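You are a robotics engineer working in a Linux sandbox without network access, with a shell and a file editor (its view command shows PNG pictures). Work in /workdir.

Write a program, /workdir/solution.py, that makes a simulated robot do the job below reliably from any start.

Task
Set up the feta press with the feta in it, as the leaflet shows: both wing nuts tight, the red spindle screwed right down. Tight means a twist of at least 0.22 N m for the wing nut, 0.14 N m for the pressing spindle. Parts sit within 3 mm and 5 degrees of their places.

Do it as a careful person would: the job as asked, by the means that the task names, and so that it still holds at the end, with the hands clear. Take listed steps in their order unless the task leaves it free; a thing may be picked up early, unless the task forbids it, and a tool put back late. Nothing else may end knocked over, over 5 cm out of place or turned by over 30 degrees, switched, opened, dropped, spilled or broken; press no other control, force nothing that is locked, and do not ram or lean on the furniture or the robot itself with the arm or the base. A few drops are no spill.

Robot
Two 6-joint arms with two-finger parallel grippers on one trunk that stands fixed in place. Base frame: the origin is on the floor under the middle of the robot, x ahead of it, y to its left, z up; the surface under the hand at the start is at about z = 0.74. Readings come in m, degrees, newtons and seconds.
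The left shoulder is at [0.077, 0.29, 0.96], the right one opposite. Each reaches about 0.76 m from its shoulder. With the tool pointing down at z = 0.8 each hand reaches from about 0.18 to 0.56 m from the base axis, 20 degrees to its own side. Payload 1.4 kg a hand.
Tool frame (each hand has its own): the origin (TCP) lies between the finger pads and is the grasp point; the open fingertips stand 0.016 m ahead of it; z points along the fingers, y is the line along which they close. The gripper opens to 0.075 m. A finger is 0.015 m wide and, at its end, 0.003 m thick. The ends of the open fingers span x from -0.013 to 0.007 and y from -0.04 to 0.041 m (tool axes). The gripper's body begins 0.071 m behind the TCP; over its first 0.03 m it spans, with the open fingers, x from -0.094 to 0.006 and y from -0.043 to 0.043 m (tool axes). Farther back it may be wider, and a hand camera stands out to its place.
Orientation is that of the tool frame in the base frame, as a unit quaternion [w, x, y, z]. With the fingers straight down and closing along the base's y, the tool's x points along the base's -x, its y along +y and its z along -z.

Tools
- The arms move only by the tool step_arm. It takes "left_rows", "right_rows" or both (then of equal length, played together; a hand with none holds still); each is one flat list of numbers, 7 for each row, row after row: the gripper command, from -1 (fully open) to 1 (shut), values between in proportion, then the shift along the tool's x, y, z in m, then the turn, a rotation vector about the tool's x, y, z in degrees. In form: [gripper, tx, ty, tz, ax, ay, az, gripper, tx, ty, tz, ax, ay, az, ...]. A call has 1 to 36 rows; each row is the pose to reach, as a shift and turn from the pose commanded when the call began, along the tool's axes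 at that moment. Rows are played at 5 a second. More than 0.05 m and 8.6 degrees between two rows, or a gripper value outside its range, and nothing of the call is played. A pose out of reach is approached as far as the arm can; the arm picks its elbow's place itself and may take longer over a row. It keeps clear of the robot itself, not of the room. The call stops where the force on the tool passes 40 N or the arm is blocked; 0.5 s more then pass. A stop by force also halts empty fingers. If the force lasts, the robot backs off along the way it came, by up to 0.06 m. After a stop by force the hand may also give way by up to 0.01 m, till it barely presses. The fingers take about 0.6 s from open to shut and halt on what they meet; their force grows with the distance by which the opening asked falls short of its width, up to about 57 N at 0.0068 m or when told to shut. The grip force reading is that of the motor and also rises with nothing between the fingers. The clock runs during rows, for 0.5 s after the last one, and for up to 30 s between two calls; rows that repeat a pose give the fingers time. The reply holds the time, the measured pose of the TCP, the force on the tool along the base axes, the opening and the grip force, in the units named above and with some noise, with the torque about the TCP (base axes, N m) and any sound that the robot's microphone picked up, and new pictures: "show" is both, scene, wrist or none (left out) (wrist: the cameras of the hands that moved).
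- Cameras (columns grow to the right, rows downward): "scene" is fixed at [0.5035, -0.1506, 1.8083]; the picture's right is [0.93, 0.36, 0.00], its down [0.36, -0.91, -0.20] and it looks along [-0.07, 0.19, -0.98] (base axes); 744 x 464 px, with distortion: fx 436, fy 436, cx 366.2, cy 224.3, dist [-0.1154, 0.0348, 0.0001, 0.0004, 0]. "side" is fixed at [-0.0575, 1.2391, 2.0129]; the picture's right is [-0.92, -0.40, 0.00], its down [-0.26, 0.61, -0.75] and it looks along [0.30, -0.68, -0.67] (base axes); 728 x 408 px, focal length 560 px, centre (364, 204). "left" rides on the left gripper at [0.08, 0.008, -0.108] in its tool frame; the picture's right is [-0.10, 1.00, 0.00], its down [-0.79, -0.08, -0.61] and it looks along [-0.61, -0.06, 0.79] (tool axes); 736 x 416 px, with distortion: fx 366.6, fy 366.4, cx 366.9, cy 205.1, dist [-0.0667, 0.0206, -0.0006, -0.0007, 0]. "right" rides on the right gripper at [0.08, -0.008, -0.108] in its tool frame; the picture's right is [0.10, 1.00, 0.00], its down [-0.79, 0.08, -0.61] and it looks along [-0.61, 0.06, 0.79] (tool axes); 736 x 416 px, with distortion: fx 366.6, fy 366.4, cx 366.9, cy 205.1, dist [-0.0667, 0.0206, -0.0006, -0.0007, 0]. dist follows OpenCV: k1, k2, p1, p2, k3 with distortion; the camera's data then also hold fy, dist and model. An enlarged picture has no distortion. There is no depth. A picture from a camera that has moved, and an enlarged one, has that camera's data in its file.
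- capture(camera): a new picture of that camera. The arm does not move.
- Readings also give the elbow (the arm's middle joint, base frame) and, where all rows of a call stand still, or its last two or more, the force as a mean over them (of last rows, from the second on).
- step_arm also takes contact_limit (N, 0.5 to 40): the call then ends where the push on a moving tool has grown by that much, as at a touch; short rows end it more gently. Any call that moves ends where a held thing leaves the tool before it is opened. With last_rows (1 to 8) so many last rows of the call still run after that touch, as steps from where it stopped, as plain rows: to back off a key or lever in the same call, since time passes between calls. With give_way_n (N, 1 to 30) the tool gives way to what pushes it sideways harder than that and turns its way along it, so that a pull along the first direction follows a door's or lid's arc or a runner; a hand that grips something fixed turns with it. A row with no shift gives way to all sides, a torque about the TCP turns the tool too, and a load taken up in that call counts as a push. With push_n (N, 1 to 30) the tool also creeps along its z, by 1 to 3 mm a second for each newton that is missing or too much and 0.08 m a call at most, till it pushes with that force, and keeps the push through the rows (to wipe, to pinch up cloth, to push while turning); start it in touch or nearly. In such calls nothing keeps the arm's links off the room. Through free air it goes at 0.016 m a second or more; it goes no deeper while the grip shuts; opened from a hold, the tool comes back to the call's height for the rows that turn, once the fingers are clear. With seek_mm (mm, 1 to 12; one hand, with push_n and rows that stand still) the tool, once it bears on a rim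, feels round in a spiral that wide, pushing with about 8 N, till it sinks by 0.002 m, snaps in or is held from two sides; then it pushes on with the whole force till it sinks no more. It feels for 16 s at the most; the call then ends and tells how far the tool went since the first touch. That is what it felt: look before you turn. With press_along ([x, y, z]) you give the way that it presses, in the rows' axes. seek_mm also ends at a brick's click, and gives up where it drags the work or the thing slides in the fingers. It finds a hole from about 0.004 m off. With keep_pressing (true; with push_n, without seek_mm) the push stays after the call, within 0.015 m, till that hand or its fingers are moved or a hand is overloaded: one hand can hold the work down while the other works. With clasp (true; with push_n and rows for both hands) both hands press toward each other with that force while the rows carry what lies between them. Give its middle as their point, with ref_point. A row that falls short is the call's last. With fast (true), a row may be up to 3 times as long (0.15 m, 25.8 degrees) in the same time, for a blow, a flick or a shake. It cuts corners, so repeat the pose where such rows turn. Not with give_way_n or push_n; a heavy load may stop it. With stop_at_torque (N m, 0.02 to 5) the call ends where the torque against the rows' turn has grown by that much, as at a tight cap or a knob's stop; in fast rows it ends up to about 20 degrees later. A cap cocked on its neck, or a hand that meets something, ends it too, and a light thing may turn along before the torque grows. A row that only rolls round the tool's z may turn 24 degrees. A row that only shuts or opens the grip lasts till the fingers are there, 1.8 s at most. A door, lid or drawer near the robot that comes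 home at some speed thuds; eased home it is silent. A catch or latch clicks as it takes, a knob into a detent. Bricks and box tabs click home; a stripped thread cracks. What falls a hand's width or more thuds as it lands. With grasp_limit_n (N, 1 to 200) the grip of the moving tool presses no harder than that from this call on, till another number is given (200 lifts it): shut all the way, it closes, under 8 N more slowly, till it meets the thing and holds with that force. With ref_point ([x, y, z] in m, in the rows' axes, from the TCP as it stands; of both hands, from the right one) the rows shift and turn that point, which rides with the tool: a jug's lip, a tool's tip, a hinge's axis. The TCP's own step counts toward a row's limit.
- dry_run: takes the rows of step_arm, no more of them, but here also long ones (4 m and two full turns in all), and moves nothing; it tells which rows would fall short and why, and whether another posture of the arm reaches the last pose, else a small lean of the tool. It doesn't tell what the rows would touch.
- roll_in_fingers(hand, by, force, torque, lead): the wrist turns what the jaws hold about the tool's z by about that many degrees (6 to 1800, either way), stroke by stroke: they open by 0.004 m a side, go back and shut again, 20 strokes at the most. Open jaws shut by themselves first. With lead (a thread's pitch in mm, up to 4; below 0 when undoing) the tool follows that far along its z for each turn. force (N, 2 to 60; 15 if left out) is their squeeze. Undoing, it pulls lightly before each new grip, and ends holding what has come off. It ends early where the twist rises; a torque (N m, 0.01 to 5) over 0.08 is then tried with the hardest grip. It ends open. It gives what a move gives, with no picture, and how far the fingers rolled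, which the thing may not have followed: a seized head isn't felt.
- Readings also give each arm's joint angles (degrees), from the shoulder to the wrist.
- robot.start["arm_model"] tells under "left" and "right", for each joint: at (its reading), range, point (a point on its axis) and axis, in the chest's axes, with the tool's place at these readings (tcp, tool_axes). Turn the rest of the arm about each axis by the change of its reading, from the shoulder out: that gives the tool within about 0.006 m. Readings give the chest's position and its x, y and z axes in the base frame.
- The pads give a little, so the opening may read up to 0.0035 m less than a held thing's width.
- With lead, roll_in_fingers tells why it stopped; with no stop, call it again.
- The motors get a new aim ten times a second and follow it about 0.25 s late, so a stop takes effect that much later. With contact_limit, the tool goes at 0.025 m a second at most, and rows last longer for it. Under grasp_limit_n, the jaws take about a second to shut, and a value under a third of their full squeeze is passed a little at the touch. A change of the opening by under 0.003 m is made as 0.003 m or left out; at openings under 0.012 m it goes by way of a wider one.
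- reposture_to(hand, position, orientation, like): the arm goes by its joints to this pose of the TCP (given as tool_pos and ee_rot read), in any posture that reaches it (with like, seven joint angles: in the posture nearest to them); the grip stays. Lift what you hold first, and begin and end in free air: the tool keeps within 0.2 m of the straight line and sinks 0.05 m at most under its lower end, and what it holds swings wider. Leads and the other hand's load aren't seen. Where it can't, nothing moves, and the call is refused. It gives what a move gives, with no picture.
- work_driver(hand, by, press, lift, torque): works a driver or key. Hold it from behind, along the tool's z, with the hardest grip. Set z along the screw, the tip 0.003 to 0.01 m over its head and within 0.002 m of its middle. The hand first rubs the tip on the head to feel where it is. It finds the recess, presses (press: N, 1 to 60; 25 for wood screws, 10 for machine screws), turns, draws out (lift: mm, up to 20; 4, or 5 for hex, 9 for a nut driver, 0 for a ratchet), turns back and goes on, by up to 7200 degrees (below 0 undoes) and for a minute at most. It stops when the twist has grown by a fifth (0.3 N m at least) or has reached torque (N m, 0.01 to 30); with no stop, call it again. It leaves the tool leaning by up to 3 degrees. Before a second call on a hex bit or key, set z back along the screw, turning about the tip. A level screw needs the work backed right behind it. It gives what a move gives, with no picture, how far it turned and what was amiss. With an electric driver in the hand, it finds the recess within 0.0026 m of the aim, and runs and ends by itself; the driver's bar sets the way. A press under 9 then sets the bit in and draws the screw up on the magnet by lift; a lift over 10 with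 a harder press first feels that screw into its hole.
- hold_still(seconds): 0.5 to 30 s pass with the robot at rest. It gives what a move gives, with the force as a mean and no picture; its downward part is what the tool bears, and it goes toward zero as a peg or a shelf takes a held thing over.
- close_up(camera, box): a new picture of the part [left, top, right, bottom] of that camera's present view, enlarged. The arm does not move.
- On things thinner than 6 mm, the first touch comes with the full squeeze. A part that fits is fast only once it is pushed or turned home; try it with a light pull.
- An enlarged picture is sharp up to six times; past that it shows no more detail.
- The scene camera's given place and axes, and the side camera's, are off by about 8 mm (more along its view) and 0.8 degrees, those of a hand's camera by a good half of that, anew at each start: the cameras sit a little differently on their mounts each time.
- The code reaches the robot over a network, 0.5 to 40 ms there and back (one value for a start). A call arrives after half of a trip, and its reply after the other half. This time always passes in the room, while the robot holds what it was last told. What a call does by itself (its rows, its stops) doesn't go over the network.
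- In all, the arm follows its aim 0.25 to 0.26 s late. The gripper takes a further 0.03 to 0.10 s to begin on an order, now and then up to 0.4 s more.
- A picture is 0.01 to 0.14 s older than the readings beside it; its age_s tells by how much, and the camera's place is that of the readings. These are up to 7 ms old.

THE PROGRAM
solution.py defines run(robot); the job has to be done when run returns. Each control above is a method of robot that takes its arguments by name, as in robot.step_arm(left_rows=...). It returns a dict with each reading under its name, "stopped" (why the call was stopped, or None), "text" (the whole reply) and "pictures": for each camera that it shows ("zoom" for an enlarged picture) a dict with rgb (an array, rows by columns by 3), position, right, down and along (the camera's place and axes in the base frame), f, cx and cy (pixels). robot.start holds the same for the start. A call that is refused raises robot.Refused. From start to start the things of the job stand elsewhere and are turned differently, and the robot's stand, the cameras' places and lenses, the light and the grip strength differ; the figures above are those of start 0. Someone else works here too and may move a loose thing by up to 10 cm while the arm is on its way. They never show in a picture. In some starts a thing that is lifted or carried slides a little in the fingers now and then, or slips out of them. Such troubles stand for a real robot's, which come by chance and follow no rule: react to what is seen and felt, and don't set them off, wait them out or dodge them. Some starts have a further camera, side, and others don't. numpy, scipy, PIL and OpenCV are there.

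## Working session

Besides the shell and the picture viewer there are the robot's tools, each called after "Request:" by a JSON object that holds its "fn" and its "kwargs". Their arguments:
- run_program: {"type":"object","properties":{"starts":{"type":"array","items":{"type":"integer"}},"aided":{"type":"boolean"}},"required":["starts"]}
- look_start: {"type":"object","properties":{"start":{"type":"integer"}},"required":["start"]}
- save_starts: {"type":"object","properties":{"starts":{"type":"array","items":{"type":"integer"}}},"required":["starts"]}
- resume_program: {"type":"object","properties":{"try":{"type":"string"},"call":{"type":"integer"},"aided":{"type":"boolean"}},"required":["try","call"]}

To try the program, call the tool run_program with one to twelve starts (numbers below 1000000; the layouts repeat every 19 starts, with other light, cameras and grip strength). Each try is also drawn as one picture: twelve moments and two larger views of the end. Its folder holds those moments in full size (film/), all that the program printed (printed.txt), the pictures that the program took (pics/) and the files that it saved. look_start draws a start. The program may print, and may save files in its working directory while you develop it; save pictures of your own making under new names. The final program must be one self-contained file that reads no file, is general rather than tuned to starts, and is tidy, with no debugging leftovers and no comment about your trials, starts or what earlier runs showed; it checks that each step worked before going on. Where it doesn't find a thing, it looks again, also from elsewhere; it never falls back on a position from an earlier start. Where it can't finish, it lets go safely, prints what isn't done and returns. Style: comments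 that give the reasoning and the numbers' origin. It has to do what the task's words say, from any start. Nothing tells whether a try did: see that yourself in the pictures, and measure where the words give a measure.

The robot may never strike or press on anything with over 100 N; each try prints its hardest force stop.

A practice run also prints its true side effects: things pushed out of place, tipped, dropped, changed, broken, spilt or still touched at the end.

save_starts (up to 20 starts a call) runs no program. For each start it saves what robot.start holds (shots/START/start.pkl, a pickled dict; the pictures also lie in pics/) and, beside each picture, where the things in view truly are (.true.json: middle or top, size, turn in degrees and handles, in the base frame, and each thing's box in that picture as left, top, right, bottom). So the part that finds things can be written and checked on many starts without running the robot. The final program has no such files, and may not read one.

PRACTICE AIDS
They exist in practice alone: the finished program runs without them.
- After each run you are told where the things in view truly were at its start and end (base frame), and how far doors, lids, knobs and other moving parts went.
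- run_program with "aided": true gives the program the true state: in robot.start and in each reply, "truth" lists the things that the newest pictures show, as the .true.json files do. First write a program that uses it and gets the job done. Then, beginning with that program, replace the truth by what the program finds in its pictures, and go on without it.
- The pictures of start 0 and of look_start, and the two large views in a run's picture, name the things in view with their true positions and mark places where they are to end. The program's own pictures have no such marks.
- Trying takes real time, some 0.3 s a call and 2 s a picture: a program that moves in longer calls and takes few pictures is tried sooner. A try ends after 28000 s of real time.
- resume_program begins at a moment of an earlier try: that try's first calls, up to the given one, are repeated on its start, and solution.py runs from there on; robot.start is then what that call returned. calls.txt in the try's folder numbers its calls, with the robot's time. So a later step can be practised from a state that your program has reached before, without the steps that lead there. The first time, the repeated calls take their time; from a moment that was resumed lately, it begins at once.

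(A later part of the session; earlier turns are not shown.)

```bash
cd /workdir; cat dev/src/p40*.py dev/src/p50*.py
```

```text
# --------------------------------------------------------------------------------------
# The arms. Joints: swing, shoulder, elbow, wrist pitch, wrist yaw, roll; lengths from arm_model.
# --------------------------------------------------------------------------------------
HIP = {"left": np.array([0.06, 0.3, 0.96]), "right": np.array([0.06, -0.3, 0.96])}  # swing axis at shoulder height
SHOULDER, UPPER, FORE, CRANK, WRIST = 0.02, 0.264, 0.2522, 13.76, 0.0738
TCP = np.array([0.0443, 0, 0.1665])  # from the wrist yaw joint, in the tool's axes
# A little inside the joints' ranges; past these values of elbow and pitch the controller leans the tool.
LOWEST, HIGHEST = np.array([-140, -60, 36, -80, -80, -116]), np.array([140, 110, 168, 83, 80, 116])


def forward(hand, q):
    """The tool's pose at joint angles q, and each joint's point and axis."""
    swing, shoulder, elbow, pitch, yaw, roll = q * DEG
    out, aside = np.array([np.cos(swing), np.sin(swing), 0]), np.array([-np.sin(swing), np.cos(swing), 0])
    leans = [shoulder, shoulder + elbow - CRANK * DEG, shoulder + elbow + pitch, shoulder + elbow + pitch + np.pi / 2]
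    upper, fore, wrist, across = np.sin(leans)[:, None] * out + np.cos(leans)[:, None] * Z
    points = np.cumsum([HIP[hand], SHOULDER * out, UPPER * upper, FORE * fore, WRIST * wrist, 0 * Z], 0)
    z, y = np.cos(yaw) * wrist + np.sin(yaw) * aside, np.cos(yaw) * aside - np.sin(yaw) * wrist
    R = np.array([np.cos(roll) * across + np.sin(roll) * y, np.cos(roll) * y - np.sin(roll) * across, z]).T
    return pose(points[5] + R @ TCP, R), points, np.array([Z, aside, aside, aside, -across, z])


def joints(hand, T):
    """Joint angles for one tool pose or an array of them; out of reach, the elbow's is below its range."""
    x, z = T[..., :3, 0], T[..., :3, 2]
    w = T[..., :3, 3] - T[..., :3, :3] @ TCP - HIP[hand]
    swing = np.arctan2(w[..., 1], w[..., 0])
    cos, sin = np.cos(swing), np.sin(swing)
    yaw = np.arcsin(np.clip(z[..., 1] * cos - z[..., 0] * sin, -1, 1))
    lean = np.arctan2(z[..., 0] * cos + z[..., 1] * sin, z[..., 2]) % (2 * np.pi)
    across = np.stack([np.cos(lean) * cos, np.cos(lean) * sin, -np.sin(lean)], -1)
    roll = np.arctan2(-np.sum(across * T[..., :3, 1], -1), np.sum(across * x, -1))
    u = np.hypot(w[..., 0], w[..., 1]) - SHOULDER - WRIST * np.sin(lean)
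    v = w[..., 2] - WRIST * np.cos(lean)
    far = np.hypot(u, v)
    shoulder = np.arctan2(u, v) - np.arccos(np.clip((UPPER ** 2 + far ** 2 - FORE ** 2) / (2 * UPPER * far), -1, 1))
    elbow = np.arccos(np.clip((far ** 2 - UPPER ** 2 - FORE ** 2) / (2 * UPPER * FORE), -1, 1)) + CRANK * DEG
    return np.stack([swing, shoulder, elbow, lean - shoulder - elbow, yaw, roll], -1) / DEG


def leeway(q):
    """Degrees to the nearest joint limit."""
    return np.minimum(q - LOWEST, HIGHEST - q).min(-1)


def weight_torques(T, points, axes):
    """Rough torques (N m) of the arm's own weight on its joints, which its sag goes with."""
    middles = np.vstack([(points[1:4] + points[2:5]) / 2, points[4], apply(T, np.array([-0.04, 0, -0.09]))])
    weights = 9.8 * np.array([1.2, 1.0, 0.45, 0.4, 0.7])
    return np.array([axes[j] @ np.cross(weights[k:] @ (middles[k:] - points[j]), -Z) for j, k in enumerate([0, 0, 1, 2, 3, 4])])


def about(p):
    """Takes a small motion (shift, turn about the origin) to the same motion as (shift, turn about p)."""
    A = np.eye(6)
    A[:3, 3:] = -skew(p)
    return A


def turned(R):
    return np.kron(np.eye(2), R)


def spread(mm, degrees):
    """A covariance of nudges; one figure or three for each half."""
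    return np.diag(np.r_[np.ones(3) * mm * MM, np.ones(3) * degrees * DEG] ** 2)


# --------------------------------------------------------------------------------------
# One Kalman filter over the poses of all things and cameras and over the arms' errors
# --------------------------------------------------------------------------------------
class Thing:
    """Something with a pose on a parent: None (the room), another Thing or an Arm."""

    def __init__(self, world, kind, local, cov, parent=None):
        self.kind, self.shape, self.local, self.parent = kind, SHAPES.get(kind), local, parent
        self.index = world.grow(cov, self)

    @property
    def T(self):
        return self.local if self.parent is None else self.parent.T @ self.local

    def slopes(self, n):
        """How the filter's n unknowns move this thing."""
        J = np.zeros((6, n)) if self.parent is None else self.parent.slopes(n)
        J[:, self.index] = about(-self.T[:3, 3]) @ turned(np.eye(3) if self.parent is None else self.parent.T[:3, :3])
        return J

    def correct(self, d):
        self.local = nudge(self.local, d)


class Arm:
    """The true tool pose is the read one with: an offset in each joint, a sag of each joint by its
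    torque, a shift of the whole arm, and a small rest that is new in each posture."""
    REST = spread(0.7, 0.25)

    def __init__(self, world, hand, reply):
        self.hand, self.world, self.held, self.grip, self.parent = hand, world, None, -1.0, None
        self.errors = np.r_[np.zeros(6), np.array([0, 0, 0, 0.4, 0, 0]) * DEG, np.zeros(9)]
        cov = np.diag(np.r_[np.array([1, 1, 1, 3, 2, 3, 0, 0.2, 0.2, 0.4, 0.4, 0.2]) * DEG, [0.008] * 3, np.zeros(6)] ** 2)
        cov[15:, 15:] = self.REST
        self.index = world.grow(cov, self)
        self.read = None
        self.note(reply)
        mount = inv(self.read) @ Picture(reply["pictures"][hand]).told
        self.camera = Thing(world, hand, mount, spread(4.5, 0.35), self)

    def note(self, reply):
        w, x, y, z = reply[self.hand + "_ee_rot"]
        read = pose(reply[self.hand + "_tool_pos"], Rotation.from_quat([x, y, z, w]).as_matrix())
        if self.read is not None:
            moved = gap(self.read, read)
            keep = np.exp(-np.linalg.norm(moved[:3]) / 0.2 - np.linalg.norm(moved[3:]) / (60 * DEG))
            rest, P = self.index[15:], self.world.P
            self.errors[15:] *= keep
            P[rest] *= keep
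            P[:, rest] *= keep
            P[np.ix_(rest, rest)] += (1 - keep ** 2) * self.REST
        self.read, self.q = read, joints(self.hand, read)
        self.width, self.squeeze = reply[self.hand + "_gripper_width"], reply[self.hand + "_gripper_force"]
        self.correct(0)

    def bent(self, q):
        return (self.errors[:6] + self.errors[6:12] * weight_torques(*forward(self.hand, q))) / DEG

    def true(self, q):
        return nudge(shifted(forward(self.hand, q + self.bent(q))[0], self.errors[12:15]), self.errors[15:])

    def aim(self, T):
        """The joint readings at which the tool truly is at T."""
        q = joints(self.hand, shifted(nudge(T, -self.errors[15:]), -self.errors[12:15]))
        return q - self.bent(q - self.bent(q))

    def aims(self, tools):
        """The same to a degree, for many poses at once."""
        return joints(self.hand, tools - np.pad(self.errors[12:15, None], ((0, 1), (3, 0)))) - self.bent(np.array([0, 30, 70, 65, 0, 0]))

    def correct(self, d):
        self.errors = self.errors + d
        self.T = self.true(self.q)

    def slopes(self, n):
        T, points, axes = forward(self.hand, self.q + self.bent(self.q))
        turns = np.c_[np.cross(points + self.errors[12:15], axes), axes].T
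        J = np.zeros((6, n))
        J[:, self.index] = np.c_[turns, turns * weight_torques(T, points, axes), np.eye(6)[:, :3], about(-self.T[:3, 3])]
        return J


class World:
    FLOOR = spread(0.15, 0.12)  # what one fit is good for at best, given the shapes' own errors

    def __init__(self, start):
        self.P, self.members = np.zeros((0, 0)), []
        self.arms = {hand: Arm(self, hand, start) for hand in HANDS}
        self.scene = Thing(self, "scene", Picture(start["pictures"]["scene"]).told, spread((7, 7, 12), 0.6))
        self.things = []
        self.edge = None  # x of the table's front edge

    def grow(self, cov, member):
        n = len(self.P)
        self.P = np.pad(self.P, (0, len(cov)))
        self.P[n:, n:] = cov
        self.members.append(member)
        return np.arange(n, len(self.P))

    def add(self, kind, T, cov):
        self.things.append(Thing(self, kind, T, cov))
        return self.things[-1]

    def all(self, *kinds):
        return [t for t in self.things if t.kind in kinds]

    def loosen(self, thing, cov):
        """The thing may have moved on its parent by this much (in the room's axes)."""
        R = turned(np.eye(3) if thing.parent is None else thing.parent.T[:3, :3])
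        self.P[np.ix_(thing.index, thing.index)] += R.T @ cov @ R

    def reset(self, thing, T, cov, parent=None):
        """Forgets where the thing was."""
        self.P[thing.index] = self.P[:, thing.index] = 0
        thing.parent, thing.local = parent, T if parent is None else inv(parent.T) @ T
        self.loosen(thing, cov)

    def attach(self, thing, parent, cov):
        """From now on the thing moves with this parent."""
        n, T, before = len(self.P), thing.T, thing.slopes(len(self.P))
        thing.parent, thing.local = parent, T if parent is None else inv(parent.T) @ T
        after = thing.slopes(n)
        own = after[:, thing.index].copy()
        after[:, thing.index] = 0
        F = np.eye(n)
        F[thing.index] = np.linalg.solve(own, before - after)
        self.P = F @ self.P @ F.T
        self.loosen(thing, cov)

    def relative(self, thing, other):
        """How the unknowns nudge the thing as seen from the other (or from the room)."""
        n = len(self.P)
        return about(thing.T[:3, 3]) @ (thing.slopes(n) - (0 if other is None else other.slopes(n)))

    def doubt(self, thing, other=None):
        J = self.relative(thing, other)
        return J @ self.P @ J.T + spread(0.05, 0.05)

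    def learn(self, J, info, pull):
        """Takes in a measurement of J @ unknowns, given as its information and information vector."""
        gain = self.P @ J.T @ np.linalg.inv(np.eye(len(J)) + info @ J @ self.P @ J.T)
        d = gain @ pull
        self.P = self.P - gain @ info @ J @ self.P
        self.P = (self.P + self.P.T) / 2
        for member in self.members:
            member.correct(d[member.index])

    def accept(self, thing, camera, fit, cov):
        """Takes in a fit that was made with the prior covariance cov."""
        damp = np.linalg.inv(np.eye(6) + fit.info @ self.FLOOR)
        self.learn(self.relative(thing, camera), damp @ fit.info, damp @ (fit.info + np.linalg.inv(cov)) @ fit.d)

    def blockers(self, thing, camera):
        found = [(t.shape, t.T, 0.7 * MM) for t in self.things if t is not thing and t.kind not in FLAT]
        for arm in self.arms.values():
            own = arm is camera.parent
            found += [(RAIL if own and s is PALM else s, T, (0.7 if own else 4) * MM) for s, T in gripper(arm.T, arm.width)]
        return found

    def ground(self, points):
        """The height of the table or board under each point."""
        height = np.full(points.shape[:-1], TABLE)
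        for board in self.all("green board", "white board"):
            height[(np.abs(apply(inv(board.T), points)[..., :2]) < board.shape.points.max(0)[:2]).all(-1)] = TABLE + BOARD
        return height

    def settle(self, shape, T):
        """The pose, let down and tipped as it would come to rest, which matters over a board's edge."""
        middle, arms = apply(T, shape.middle), (shape.cloud - shape.middle) @ T[:3, :3].T
        arms = arms[arms[:, 2] < arms[:, 2].min() + 4 * MM]
        ground = self.ground(middle + arms)
        tips = np.array(list(itertools.product(np.arange(-20, 21, 2), repeat=2)) if np.ptp(ground) else [(0, 0)]) * DEG
        heights = (ground - arms[:, 2] * np.cos(np.linalg.norm(tips, axis=1))[:, None] - np.sin(tips) @ (arms[:, [1, 0]] * [1, -1]).T).max(1)
        best = np.argmin(heights + 1e-3 * np.linalg.norm(tips, axis=1))
        R = Rotation.from_rotvec(np.r_[tips[best], 0]).as_matrix() @ T[:3, :3]
        return pose(np.r_[middle[:2], heights[best]] - R @ shape.middle, R), bool(np.ptp(ground))


# --------------------------------------------------------------------------------------
# Finding things anywhere on the table
# --------------------------------------------------------------------------------------
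UPRIGHT, ON_SIDE, ON_END, UPSIDE_DOWN = np.eye(3), rot(X, 90), rot(Y, 90), rot(X, 180)
# How a thing may rest, each with the turn about the vertical after which it looks the same (0: any).
RESTS = {"nut": [(ON_SIDE, 360), (UPRIGHT, 180)], "spindle": [(ON_SIDE, 360), (UPRIGHT, 60)],
         "tube": [(UPRIGHT, 0)], "holder": [(UPRIGHT, 0)]}
# The least share of its edges, and of its surface in its colour, for a fit to count as the thing.
CONVINCING = {"tray": (0.55, 0.0), "feta": (0.45, 0.6), "nut": (0.45, 0.45), "white board": (0.3, 0.7), "leaflet": (0.3, 0.4)}
WORKPLACE = 0.15, 0.76, -0.5, 0.72  # x and y of all that the arms can reach on the table
UNSETTLED = ("green board", "white board", "leaflet", "base", "bar")  # these stand level


def level(T, kind):
    """T, set straight into the nearest way of resting."""
    rest = max((rest for rest, _ in RESTS.get(kind, [(UPRIGHT, 0)])), key=lambda rest: rest[2] @ T[2, :3])
    R = Rotation.align_vectors([Z], [T[:3, :3] @ rest[2]])[0].as_matrix() @ T[:3, :3]
    return pose(apply(T, SHAPES[kind].middle) - R @ SHAPES[kind].middle, R)


def convincing(kind, fit):
    support, tint = CONVINCING.get(kind, (0.5, 0.55))
    return fit.support >= support and fit.tint >= tint


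def mosaic(shots):
    """Enlarged pictures of one camera, joined into one."""
    tiles = [Picture(shot) for shot in shots]
    f = tiles[0].f[0]
    corners = np.array([(np.array([0 * t.size, t.size]) - t.centre) * f / t.f for t in tiles])
    low = np.floor(corners.min((0, 1)))
    width, height = np.ceil(corners.max((0, 1)) - low).astype(int)
    total, weight = np.zeros((height, width, 3), "f4"), np.zeros((height, width), "f4")
    for t in tiles:
        M = np.c_[np.diag(f / t.f), -t.centre * f / t.f - low]
        fade = np.outer(*[np.minimum(np.arange(n), np.arange(n)[::-1]).clip(0, 40) for n in t.size[::-1]]).astype("f4")
        total += cv2.warpAffine(t.rgb * fade[..., None], M, (width, height))
        weight += cv2.warpAffine(fade, M, (width, height))
    rgb = np.where(weight[..., None] > 0, total / np.maximum(weight, 1e-6)[..., None], 150).astype("u1")
    return Picture(dict(shots[0], rgb=rgb, cx=0.5 - low[0], cy=0.5 - low[1]))


def find_edge(picture, C, before):
    """x of the table's front edge: the nearest line along y, short of x = before, that is darker on its near side."""
    xs, ys = np.arange(0.1, before, MM), np.arange(-0.35, 0.6, 4 * MM)
    points = np.stack(np.broadcast_arrays(xs[:, None], ys, TABLE), -1)
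    grey = cv2.remap(picture.fine, picture.project(apply(inv(C), points)).astype("f4"), None, cv2.INTER_LINEAR).mean(2)
    rise = cv2.dilate(grey[4:] - grey[:-4], np.ones((7, 1)))  # the camera's error may slant the line
    clear = np.clip(rise / 15, 0, 1).mean(1)
    found = np.flatnonzero(clear > max(0.75, clear.max() - 0.1))
    return xs[found[-1]] - 3 * MM if len(found) else None


def scan(world, picture, camera, kind, area, rests=None, skip=None):
    """Fits of the kind, best first, with their middle in the area (x from, x to, y from, y to)."""
    shape, C = SHAPES[kind], camera.T
    middle = np.array([np.mean(area[:2]), np.mean(area[2:]), TABLE])
    far = np.linalg.norm(C[:3, 3] - middle)
    stride = 2 ** int(np.clip(np.round(np.log2(min(shape.radius / 9, 7 * MM) * picture.f[0] / far)), 1, 4))
    step = stride * far / picture.f[0]
    places = np.stack(np.broadcast_arrays(np.arange(*area[:2], step)[:, None], np.arange(*area[2:], step), TABLE), -1).reshape(-1, 3)
    if kind not in ("green board", "white board", "leaflet", "base"):
        places[:, 2] = world.ground(places) + (10 * MM if kind == "bar" else 0)
    places = places[picture.shows(apply(inv(C), places))]
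    if shape.colour not in PALE:  # only where its colour is
        u = np.round(picture.project(apply(inv(C), places + min(shape.middle[2], 0.02) * Z)) / stride).astype(int)
        tint = cv2.dilate(cv2.erode(picture.tint(shape.colour, stride), np.ones((2, 2))), np.ones((int(min(shape.radius, 0.04) / step) * 2 + 1,) * 2))
        places = places[tint[np.clip(u[:, 1], 0, len(tint) - 1), np.clip(u[:, 0], 0, tint.shape[1] - 1)] > 0.5]
    for other in world.things:
        if other is not skip and other.kind not in FLAT + ("holder",) and not kind.endswith("board"):
            at, corners = apply(inv(other.T), places), other.shape.points
            places = places[(np.abs(at - other.shape.middle) > np.ptp(corners, axis=0) / 2 + np.abs(other.T[2, :3]) * 0.03).any(1)]
    tiles = np.floor(places[:, :2] / (0.25 * far))
    trials = []
    for rest, period in rests or RESTS.get(kind, [(UPRIGHT, 180)]):
        laid = shape.points @ rest.T
        foot = np.r_[(laid.max(0) + laid.min(0))[:2] / 2, laid[:, 2].min()]
        turn = 2 * step / np.linalg.norm((laid - foot)[:, :2], axis=1).max() / DEG
        yaws = np.arange(-30, 30, turn) if kind == "leaflet" else np.linspace(0, period, int(period / turn) + 1, endpoint=False)
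        for tile, yaw in itertools.product(np.unique(tiles, axis=0), yaws):
            here = places[(tiles == tile).all(1)]
            T = pose(here.mean(0), rot(Z, yaw)) @ pose(-foot, rest)
            sight = Sight(picture, C, shape, T)
            if len(sight.edge) >= 20:
                nudges = np.c_[here - here.mean(0), 0 * here]
                nudges = nudges[np.argsort(-sight.rate(nudges, stride, 30))[:40]]
                trials += [(score, nudge(T, d)) for score, d in zip(sight.rate(nudges, stride), nudges)]
    trials.sort(key=lambda trial: -trial[0])
    chosen, fits = [], []
    for score, T in trials[:3000]:
        if len(chosen) == 10 or score < 0.6 * trials[0][0]:
            break
        if all(np.linalg.norm(apply(T, shape.middle) - apply(A, shape.middle)) > 3 * step or np.trace(A[:3, :3].T @ T[:3, :3]) < 2.6 for A in chosen):
            chosen.append(T)
    blockers = world.blockers(skip, camera)
    for T in chosen:
        cov = spread((step / MM, step / MM, 1), (1, 1, step / shape.radius / DEG))
        if kind not in UNSETTLED:
            T, astride = world.settle(shape, T)
            cov = cov + spread((2, 2, 2), (4, 4, 1)) * astride
        fits.append(Fit(picture, C, shape, T, cov, blockers))
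    return sorted(fits, key=lambda fit: -fit.score)
```

```bash
cd /workdir; cat dev/src/p60*.py dev/src/p80*.py
```

```text
# --------------------------------------------------------------------------------------
# Room for the gripper: a map of heights, widened by three margins
# --------------------------------------------------------------------------------------
MARGINS = np.array([1.5, 4.5, 9]) * MM  # for fingertips, fingers and everything farther back
PROBES = np.vstack([FINGERS[1].cloud, FINGERS[-1].cloud, PALM.cloud]).astype("f4")
PROBE_SIDE = np.repeat([1, -1, 0], [len(FINGERS[1].cloud), len(FINGERS[-1].cloud), len(PALM.cloud)]).astype("f4")
PROBE_LEVEL = np.digitize(-PROBES[:, 2], [5 * MM, 35 * MM])
# The robot's own shoulder beam, arm bases and mast.
TRUNK = Shape([(block((-76, 168), (-440, 440), (810, 852)), "black"), (cylinder(50, 850, 1500), "black")] +
              [(cylinder(65, 850, 1000, (60, y)), "black") for y in (-300, 300)], step=200)


class Relief:
    CORNER, CELL, CELLS = np.array([-0.05, -0.7]), 1.5 * MM, (700, 1000)

    def __init__(self, world, without=()):
        self.height = np.full(self.CELLS, TABLE, "f4")
        self.add(TRUNK, np.eye(4))
        for thing in world.things:
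            if thing not in without and not isinstance(thing.parent, Arm):
                self.add(thing.shape, thing.T)
        discs = [cv2.getStructuringElement(cv2.MORPH_ELLIPSE, (2 * round(m / self.CELL) + 1,) * 2) for m in MARGINS]
        self.widened = np.array([cv2.dilate(self.height, disc) + m for disc, m in zip(discs, MARGINS)], "f4")

    def add(self, shape, T):
        for corners, planes in zip(shape.corners, shape.planes):
            corners, normals = apply(T, corners), planes[:, :3] @ T[:3, :3].T
            cells = (corners[:, :2] - self.CORNER) / self.CELL
            low, high = np.clip([cells.min(0), cells.max(0) + 2], 0, self.CELLS).astype(int)
            if (high > low).all():
                inside = np.zeros(high - low, "u1")
                cv2.fillConvexPoly(inside, cv2.convexHull(np.round((cells - low)[:, ::-1] * 16).astype("i4")), 1, shift=4)
                x, y = (self.CORNER[k] + self.CELL * np.arange(low[k], high[k]) for k in (0, 1))
                top = np.full(high - low, corners[:, 2].max())
                for n, d in zip(normals, planes[:, 3] - normals @ T[:3, 3]):
                    if n[2] > 0.3:
                        top = np.minimum(top, -(d + n[0] * x[:, None] + n[1] * y) / n[2])
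                part = self.height[low[0]:high[0], low[1]:high[1]]
                part[:] = np.where(inside, np.maximum(part, top), part)

    def cells(self, points):
        at = np.clip(((points[..., :2] - self.CORNER.astype("f4")) / self.CELL + 0.5).astype("i4"), 0, np.array(self.CELLS, "i4") - 1)
        return at[..., 0] * self.CELLS[1] + at[..., 1]

    def lack(self, points, level):
        """How far the points (last axis but one) would have to rise to be clear; below zero they are."""
        return (self.widened.take(self.cells(points) + level * self.height.size) - points[..., 2]).max(-1)

    def gripper_lack(self, tools, widths, level=PROBE_LEVEL):
        tools = tools.astype("f4")
        points = PROBES @ tools[:, :3, :3].transpose(0, 2, 1) + tools[:, None, :3, 3]
        points += (np.reshape(widths, (-1, 1)).astype("f4") / 2 * PROBE_SIDE)[..., None] * tools[:, None, :3, 1]
        return self.lack(points, level)


# --------------------------------------------------------------------------------------
# Grasps
# --------------------------------------------------------------------------------------
def around(step=15):
    return [rot(Z, a) @ X for a in range(0, 180, step)]


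# For each kind: middle of the pinch (mm), closing axis, width (mm), how far the tips go past it (mm), cost.
PINCHES = {
    "base": [((x, 0, 45), axis, 8, 6, 0) for x in (-88, 88) for axis in around()],
    "tray": [((x, y, 12), Y, 2.6, 6, abs(x) / 50) for x in (-22, 0, 22) for y in (-46, 46)] +
            [((x, y, 12), X, 2.6, 6, 0.6 + abs(y) / 50) for x in (-68.6, 68.6) for y in (-24, 0, 24)],
    "drain": [((x, y, z), X, 7.9, 6, abs(y) / 20 + (z > 18) * 0.4) for x in (-60.5, 60.5) for y in (-5, 0, 5) for z in (17, 21)],
    "mould": [((0, 0, 44), Y, 66, 8, 0)] + [((0, y, 46), Y, 3.5, 8, 0.4) for y in (-31.2, 31.2)] +
             [((x, y, 46), X, 3.5, 8, 0.8 + abs(y) / 50) for x in (-53.7, 53.7) for y in (-14, 0, 14)],
    "feta": [((0, 0, 33), Y, 55, 5, 0)],
    "plate": [((0, 0, 23), axis, 25.8, 6, 0) for axis in around()],
    "tube": [((0, 0, 75), axis, 17.8, 7, 0) for axis in around()],
    # Squeezed from edge to edge, up to about its diagonal, the bar can be reached by a leaning tool.
    "bar": [((x, 0, 7), rot(X, a) @ Y, 32 * np.cos(a * DEG) + 13.8 * np.sin(abs(a) * DEG), 7, abs(x) / 40 + abs(a) / 24)
            for x in (-15, 0, 15) for a in (-32, -24, -12, 0, 12, 24, 32)],
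    "nut": [((0, 0, 16.5), X, 41.6, 5, 0.2), ((0, 0, 8), Y, 17, 5, 0)],
    "spindle": [((0, 0, 56), axis, 42.3, 7, 0) for axis in around(60) @ rot(Z, 30)] +
               [((0, 0, 56), axis, 47, 7, 0.4) for axis in around(60)] + [((0, 0, 31), axis, 10.8, 7, 0.3) for axis in around(30)],
}
SQUEEZE = {"feta": 5, "base": 20}  # N; the feta would keep a dent from about 7 N on
WIDE, NARROW = 14 * MM, 7 * MM  # by how much the jaws stand open beyond the pinch
BACK_OFF, LIFT, HOVER = 40 * MM, 26 * MM, 12 * MM  # LIFT clears the pegs, cradles and holder
REGRIP = 1.5  # the cost of putting a thing down on the way; leaning the tool by 50 degrees costs 1


def opened(width, by):
    """Under 12 mm the jaws would go by way of a wider opening."""
    return np.clip(width + by, 12.5 * MM, OPEN)


@functools.cache
def grasps_of(kind):
    """Tool poses in a thing's frame, each pinch from all sides and either way round; their widths and costs."""
    rows, cloud = [], SHAPES[kind].cloud
    for at, axis, width, past, cost in PINCHES[kind]:
        for y, lean in itertools.product((axis, -np.asarray(axis)), np.arange(-105, 106, 7.5 if kind == "nut" else 15)):
            z = rot(y, lean) @ unit(-Z + y * y[2])
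            T = pose(np.array(at) * MM + (past - 16) * MM * z, np.c_[np.cross(y, z), y, z])
            if all(part.depth(apply(inv(at), cloud)).max() < -(5 if part is PALM else 0.8) * MM
                   for by in (NARROW / 2, WIDE) for part, at in gripper(T, min(width * MM + by, OPEN))):
                rows.append((T, width * MM, cost))
    return [np.array(column) for column in zip(*rows)]


def moved(tools, up=0.0, back=0.0):
    tools = tools.copy()
    tools[..., :3, 3] -= back * tools[..., :3, 2]
    tools[..., 2, 3] += up
    return tools


def strain(arm, tools, rise):
    """The cost of working at these tool poses, of backing off from them and of rising by rise."""
    room = np.min([leeway(arm.aims(T)) for T in (tools, moved(tools, up=rise), moved(tools, back=BACK_OFF))], 0)
    lean = np.arccos(np.clip(-tools[..., 2, 2], -1, 1)) / DEG
    return np.where(room > 0, np.maximum(1 - room / 12, 0) ** 2 * 1.5 + (lean / 50) ** 2, np.inf)


def way_in(relief, tools, openings):
    """By how much the gripper would have to rise to come clear along its own axis to each pose."""
    return np.max([relief.gripper_lack(moved(tools, back=back), openings) for back in (0, BACK_OFF / 2, BACK_OFF)], 0)


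def take_costs(arm, relief, tools, widths, costs):
    """Adds to the costs that of taking hold at each tool pose."""
    costs = costs + strain(arm, tools, LIFT)
    k = np.flatnonzero(np.isfinite(costs))
    for by, extra in [(WIDE, 0.7), (NARROW, np.inf)]:
        k = k[way_in(relief, tools[k], opened(widths[k], by)) > 0]
        costs[k] += extra
    return costs


def put_costs(arm, relief, tools, widths, costs, seat):
    """Adds to the costs that of letting go at each tool pose, or as far above it as the seat allows."""
    costs = costs + strain(arm, tools, seat.entry + HOVER)
    k = np.flatnonzero(np.isfinite(costs))
    falls = way_in(relief, tools[k], opened(widths[k], NARROW)).clip(0)
    costs[k] += np.where(falls <= seat.fall, falls / 0.02, np.inf)
    return costs


class Seat:
    """Where a thing is to rest on another (None: in the room). entry: how far above that it meets
    what guides it; fall: from how far above that it may be let go if the fingers lack room."""

    def __init__(self, on, local, entry=0.0, fall=0.0):
        self.on, self.local, self.entry, self.fall = on, local, entry, fall

    @property
    def T(self):
        return self.local if self.on is None else self.on.T @ self.local


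def free_seats(world, relief, kind, near, count):
    """Level places on and between the boards where the kind can be put down for a new grip; the
    nearer to the points near, the more of them."""
    rng, shape = np.random.default_rng(), SHAPES[kind]
    boards = np.array([board.T[:2, 3] for board in world.all("green board", "white board")])
    low, high = boards.min(0) - (0.17, 0.12), boards.max(0) + (0.17, 0.12)
    low[0] = max(low[0], world.edge + 0.02)
    rests, seats = RESTS.get(kind, [(UPRIGHT, 180)]), []
    for _ in range(40 * count):
        at = near[rng.integers(len(near))][:2] + rng.normal(size=2) * rng.uniform(0.04, 0.2)
        R = rot(Z, rng.uniform(0, 360)) @ rests[rng.integers(len(rests))][0]
        points = np.r_[at, 0] + (shape.cloud - shape.middle) @ R.T
        around_it = np.vstack([points + 8 * MM * way for way in (X, -X, Y, -Y)])
        heights = relief.height.take(relief.cells(around_it))
        if np.ptp(heights) < 2 * MM and heights[0] < TABLE + 1.5 * BOARD and ((points[:, :2] > low) & (points[:, :2] < high)).all():
            seats.append(Seat(None, pose(np.r_[at, heights.mean() - points[:, 2].min()] - R @ shape.middle, R)))
            if len(seats) == count:
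                break
    return seats


def next_leg(world, thing, seats):
    """The arm, grasp and seat of the first leg of the best way to bring a thing to one of the seats.
    Where one grip can't do it well, the way leads over one or two places on the table."""
    arms, (grasps, widths, own) = list(world.arms.values()), grasps_of(thing.kind)
    relief = Relief(world, [thing])

    def taking(T, among):
        return np.array([take_costs(arm, relief, T @ grasps, widths, np.where(ok, own, np.inf)) for arm, ok in zip(arms, among)])

    def putting(seat, among):
        return np.array([put_costs(arm, relief, seat.T @ grasps, widths, np.where(ok, 0.0, np.inf), seat) for arm, ok in zip(arms, among)])

    every = np.ones((2, len(grasps)), bool)
    first, last = taking(thing.T, every), np.array([putting(seat, every) for seat in seats])
    totals, stops = first + last, list(seats)
    for count, among in [(250, (np.isfinite(first), np.isfinite(last).any(0))), (300, (every, every))]:
        if totals.min() < (REGRIP + 1.5 if among[0] is not every else np.inf):
            break
        places = free_seats(world, relief, thing.kind, [thing.T[:3, 3], seats[0].T[:3, 3]], count)
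        if not places:
            break
        down = np.array([putting(place, among[0]) for place in places]) + REGRIP
        up = np.array([taking(place.T, among[1]) for place in places])
        onward = (up + last.min(0)).min((1, 2))
        if among[0] is every:
            onward = (up + (down + onward[:, None, None]).min(0)).min((1, 2))
        totals, stops = np.concatenate([totals, first + down + onward[:, None, None]]), stops + places
    if not np.isfinite(totals.min()):
        return None
    stop, arm, k = np.unravel_index(totals.argmin(), totals.shape)
    return arms[arm], grasps[k], widths[k], stops[stop]


# --------------------------------------------------------------------------------------
# Taking and putting
# --------------------------------------------------------------------------------------
class Lost(Trouble):
    """A thing isn't where it was believed to be."""


NUDGED, PUSHED = spread((0.7, 0.7, 0.3), (0.3, 0.3, 0.7)), spread((10, 10, 1), (1, 1, 12))


def in_fingers(arm, thing, mm, degrees):
    """A covariance of nudges of a thing, given about the TCP and along the tool's axes."""
    A = about(thing.T[:3, 3] - arm.T[:3, 3]) @ turned(arm.T[:3, :3])
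    return A @ spread(mm, degrees) @ A.T


class Hands(Rig):
    def look_at(self, arm, thing, *slacks, picture=None):
        """Measures the thing with the arm's camera, enlarged if it is small in the picture."""
        picture = picture or self.snap(arm)
        self.get_bearings(arm, picture, [thing])
        seen = self.measure(thing, picture, arm.camera, *slacks)
        points = apply(thing.T, thing.shape.points)
        if seen is not None and (np.ptp(picture.project(apply(inv(arm.camera.T), points)), axis=0) < 0.45 * picture.size).all():
            seen = self.measure(thing, self.enlarged(picture, arm.camera, points), arm.camera, *([] if seen else slacks))
        return seen

    def approach(self, arm, thing, grasp, width):
        """Brings the open fingers round the thing, looking again as they get near."""
        def tool(back):
            return moved(thing.T @ grasp, back=back)

        def room(by):
            return way_in(Relief(self.world, [thing]), tool(0)[None], opened(width, by))[0]

        far = moved(tool(BACK_OFF), up=35 * MM)
        arm.grip = -1.0
        self.travel(arm, arm.aim(far).clip(LOWEST, HIGHEST))
        before = thing.T
        if not self.look_at(arm, thing, NUDGED, PUSHED):
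            raise Lost(f"the {thing.kind} isn't there")
        if room(NARROW) > 3 * MM or leeway(arm.aim(tool(0))) < -2:
            raise Trouble(f"the {thing.kind} lies otherwise than planned")
        arm.grip = 1 - 2 * float(opened(width, NARROW if room(WIDE) > 0 else WIDE)) / OPEN
        self.steer(arm, tool(25 * MM), 1.5 * MM)
        if not self.look_at(arm, thing, NUDGED, PUSHED):
            raise Lost(f"the {thing.kind} isn't there")
        self.steer(arm, tool(20 * MM), MM)
        if self.move(arm, tool(0), contact_limit=5)["stopped"] and np.linalg.norm(gap(arm.T, tool(0))[:3]) > 2.5 * MM:
            self.move(arm, tool(BACK_OFF))
            raise Trouble(f"the fingers met something on their way to the {thing.kind}")
        self.steer(arm, tool(0), MM)

    def grip(self, arm, thing, width):
        self.jaws(arm, 0, grasp_limit_n=SQUEEZE.get(thing.kind, 30))
        if not max(width - 5 * MM, 0.4 * MM) < arm.width < width + 3 * MM:
            self.let_go(arm, width)
            raise Trouble(f"the fingers missed the {thing.kind}")

    def take(self, arm, thing, grasp, width):
        world = self.world
        self.approach(arm, thing, grasp, width)
        self.grip(arm, thing, width)
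        # The pads have centred the thing and set it square between them.
        off = gap(np.eye(4), inv(arm.T) @ thing.T @ grasp) * [1, 0, 1, 0, 1, 0]
        world.reset(thing, arm.T @ nudge(np.eye(4), off) @ inv(grasp), in_fingers(arm, thing, (0.8, 0.5, 0.8), (1, 1.5, 1)), arm)
        arm.held = thing
        self.move(arm, moved(arm.T, up=LIFT))
        self.check_hold(arm)

    def check_hold(self, arm, picture=None):
        thing = arm.held
        if not self.look_at(arm, thing, in_fingers(arm, thing, 0.3, 0.4), in_fingers(arm, thing, (4, 1, 4), (3, 12, 3)), picture=picture):
            raise Lost(f"the {thing.kind} isn't in the fingers")

    def let_go(self, arm, width):
        """Opens the jaws no wider than needed, and backs off."""
        self.jaws(arm, float(opened(width, NARROW)))
        arm.held = None
        self.move(arm, moved(arm.T, back=BACK_OFF))

    def put(self, arm, seat, width):
        world, thing = self.world, arm.held

        def tool(up):
            return moved(seat.T @ inv(thing.local), up=up)

        def look():
            picture = self.snap(arm)
            guide = seat.on
            guides = [] if guide is None else [guide] if guide.parent is None else [guide.parent, guide]
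            for guide in guides:
                self.measure(guide, picture, arm.camera, *([NUDGED, PUSHED] if guide.parent is None else []))
            self.check_hold(arm, picture)

        self.travel(arm, arm.aim(tool(seat.entry + 35 * MM)).clip(LOWEST, HIGHEST))
        look()
        self.steer(arm, tool(seat.entry + HOVER), MM)
        for attempt in range(4):
            look()
            fall = max(way_in(Relief(world), tool(0)[None], opened(width, NARROW))[0], 0)
            self.steer(arm, tool(seat.entry + 3 * MM), (0.5 if seat.entry else 2) * MM)
            self.move(arm, tool(fall or -1.5 * MM), contact_limit=4)
            if thing.T[2, 3] - seat.T[2, 3] < fall + 2.5 * MM:
                break
            self.move(arm, moved(arm.T, up=tool(seat.entry + 6 * MM)[2, 3] - arm.T[2, 3]))
        else:
            raise Trouble(f"the {thing.kind} doesn't go down into its place")
        rests_at = pose(np.r_[thing.T[:2, 3], seat.T[2, 3]], seat.T[:3, :3])
        on = None if seat.on is None else world.all("base")[0]
        world.attach(thing, on, spread(0, 0))
        self.let_go(arm, width)
        if on is None:
            world.loosen(thing, spread((1.5, 1.5, 1), (1, 1, 3)))
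        else:
            world.reset(thing, seat.T, spread((0.8, 0.8, 0.5), (0.4, 0.4, 0.7)), on)
        if self.look_at(arm, thing, spread(0, 0), spread(3, 4)) is False:
            raise Lost(f"the {thing.kind} isn't where it was put")

    def bring(self, thing, seats):
        for _ in range(6):
            leg = next_leg(self.world, thing, seats)
            if leg is None:
                raise Trouble(f"no way to bring the {thing.kind} to its place")
            arm, grasp, width, seat = leg
            self.take(arm, thing, grasp, width)
            self.put(arm, seat, width)
            if seat in seats:
                return
```

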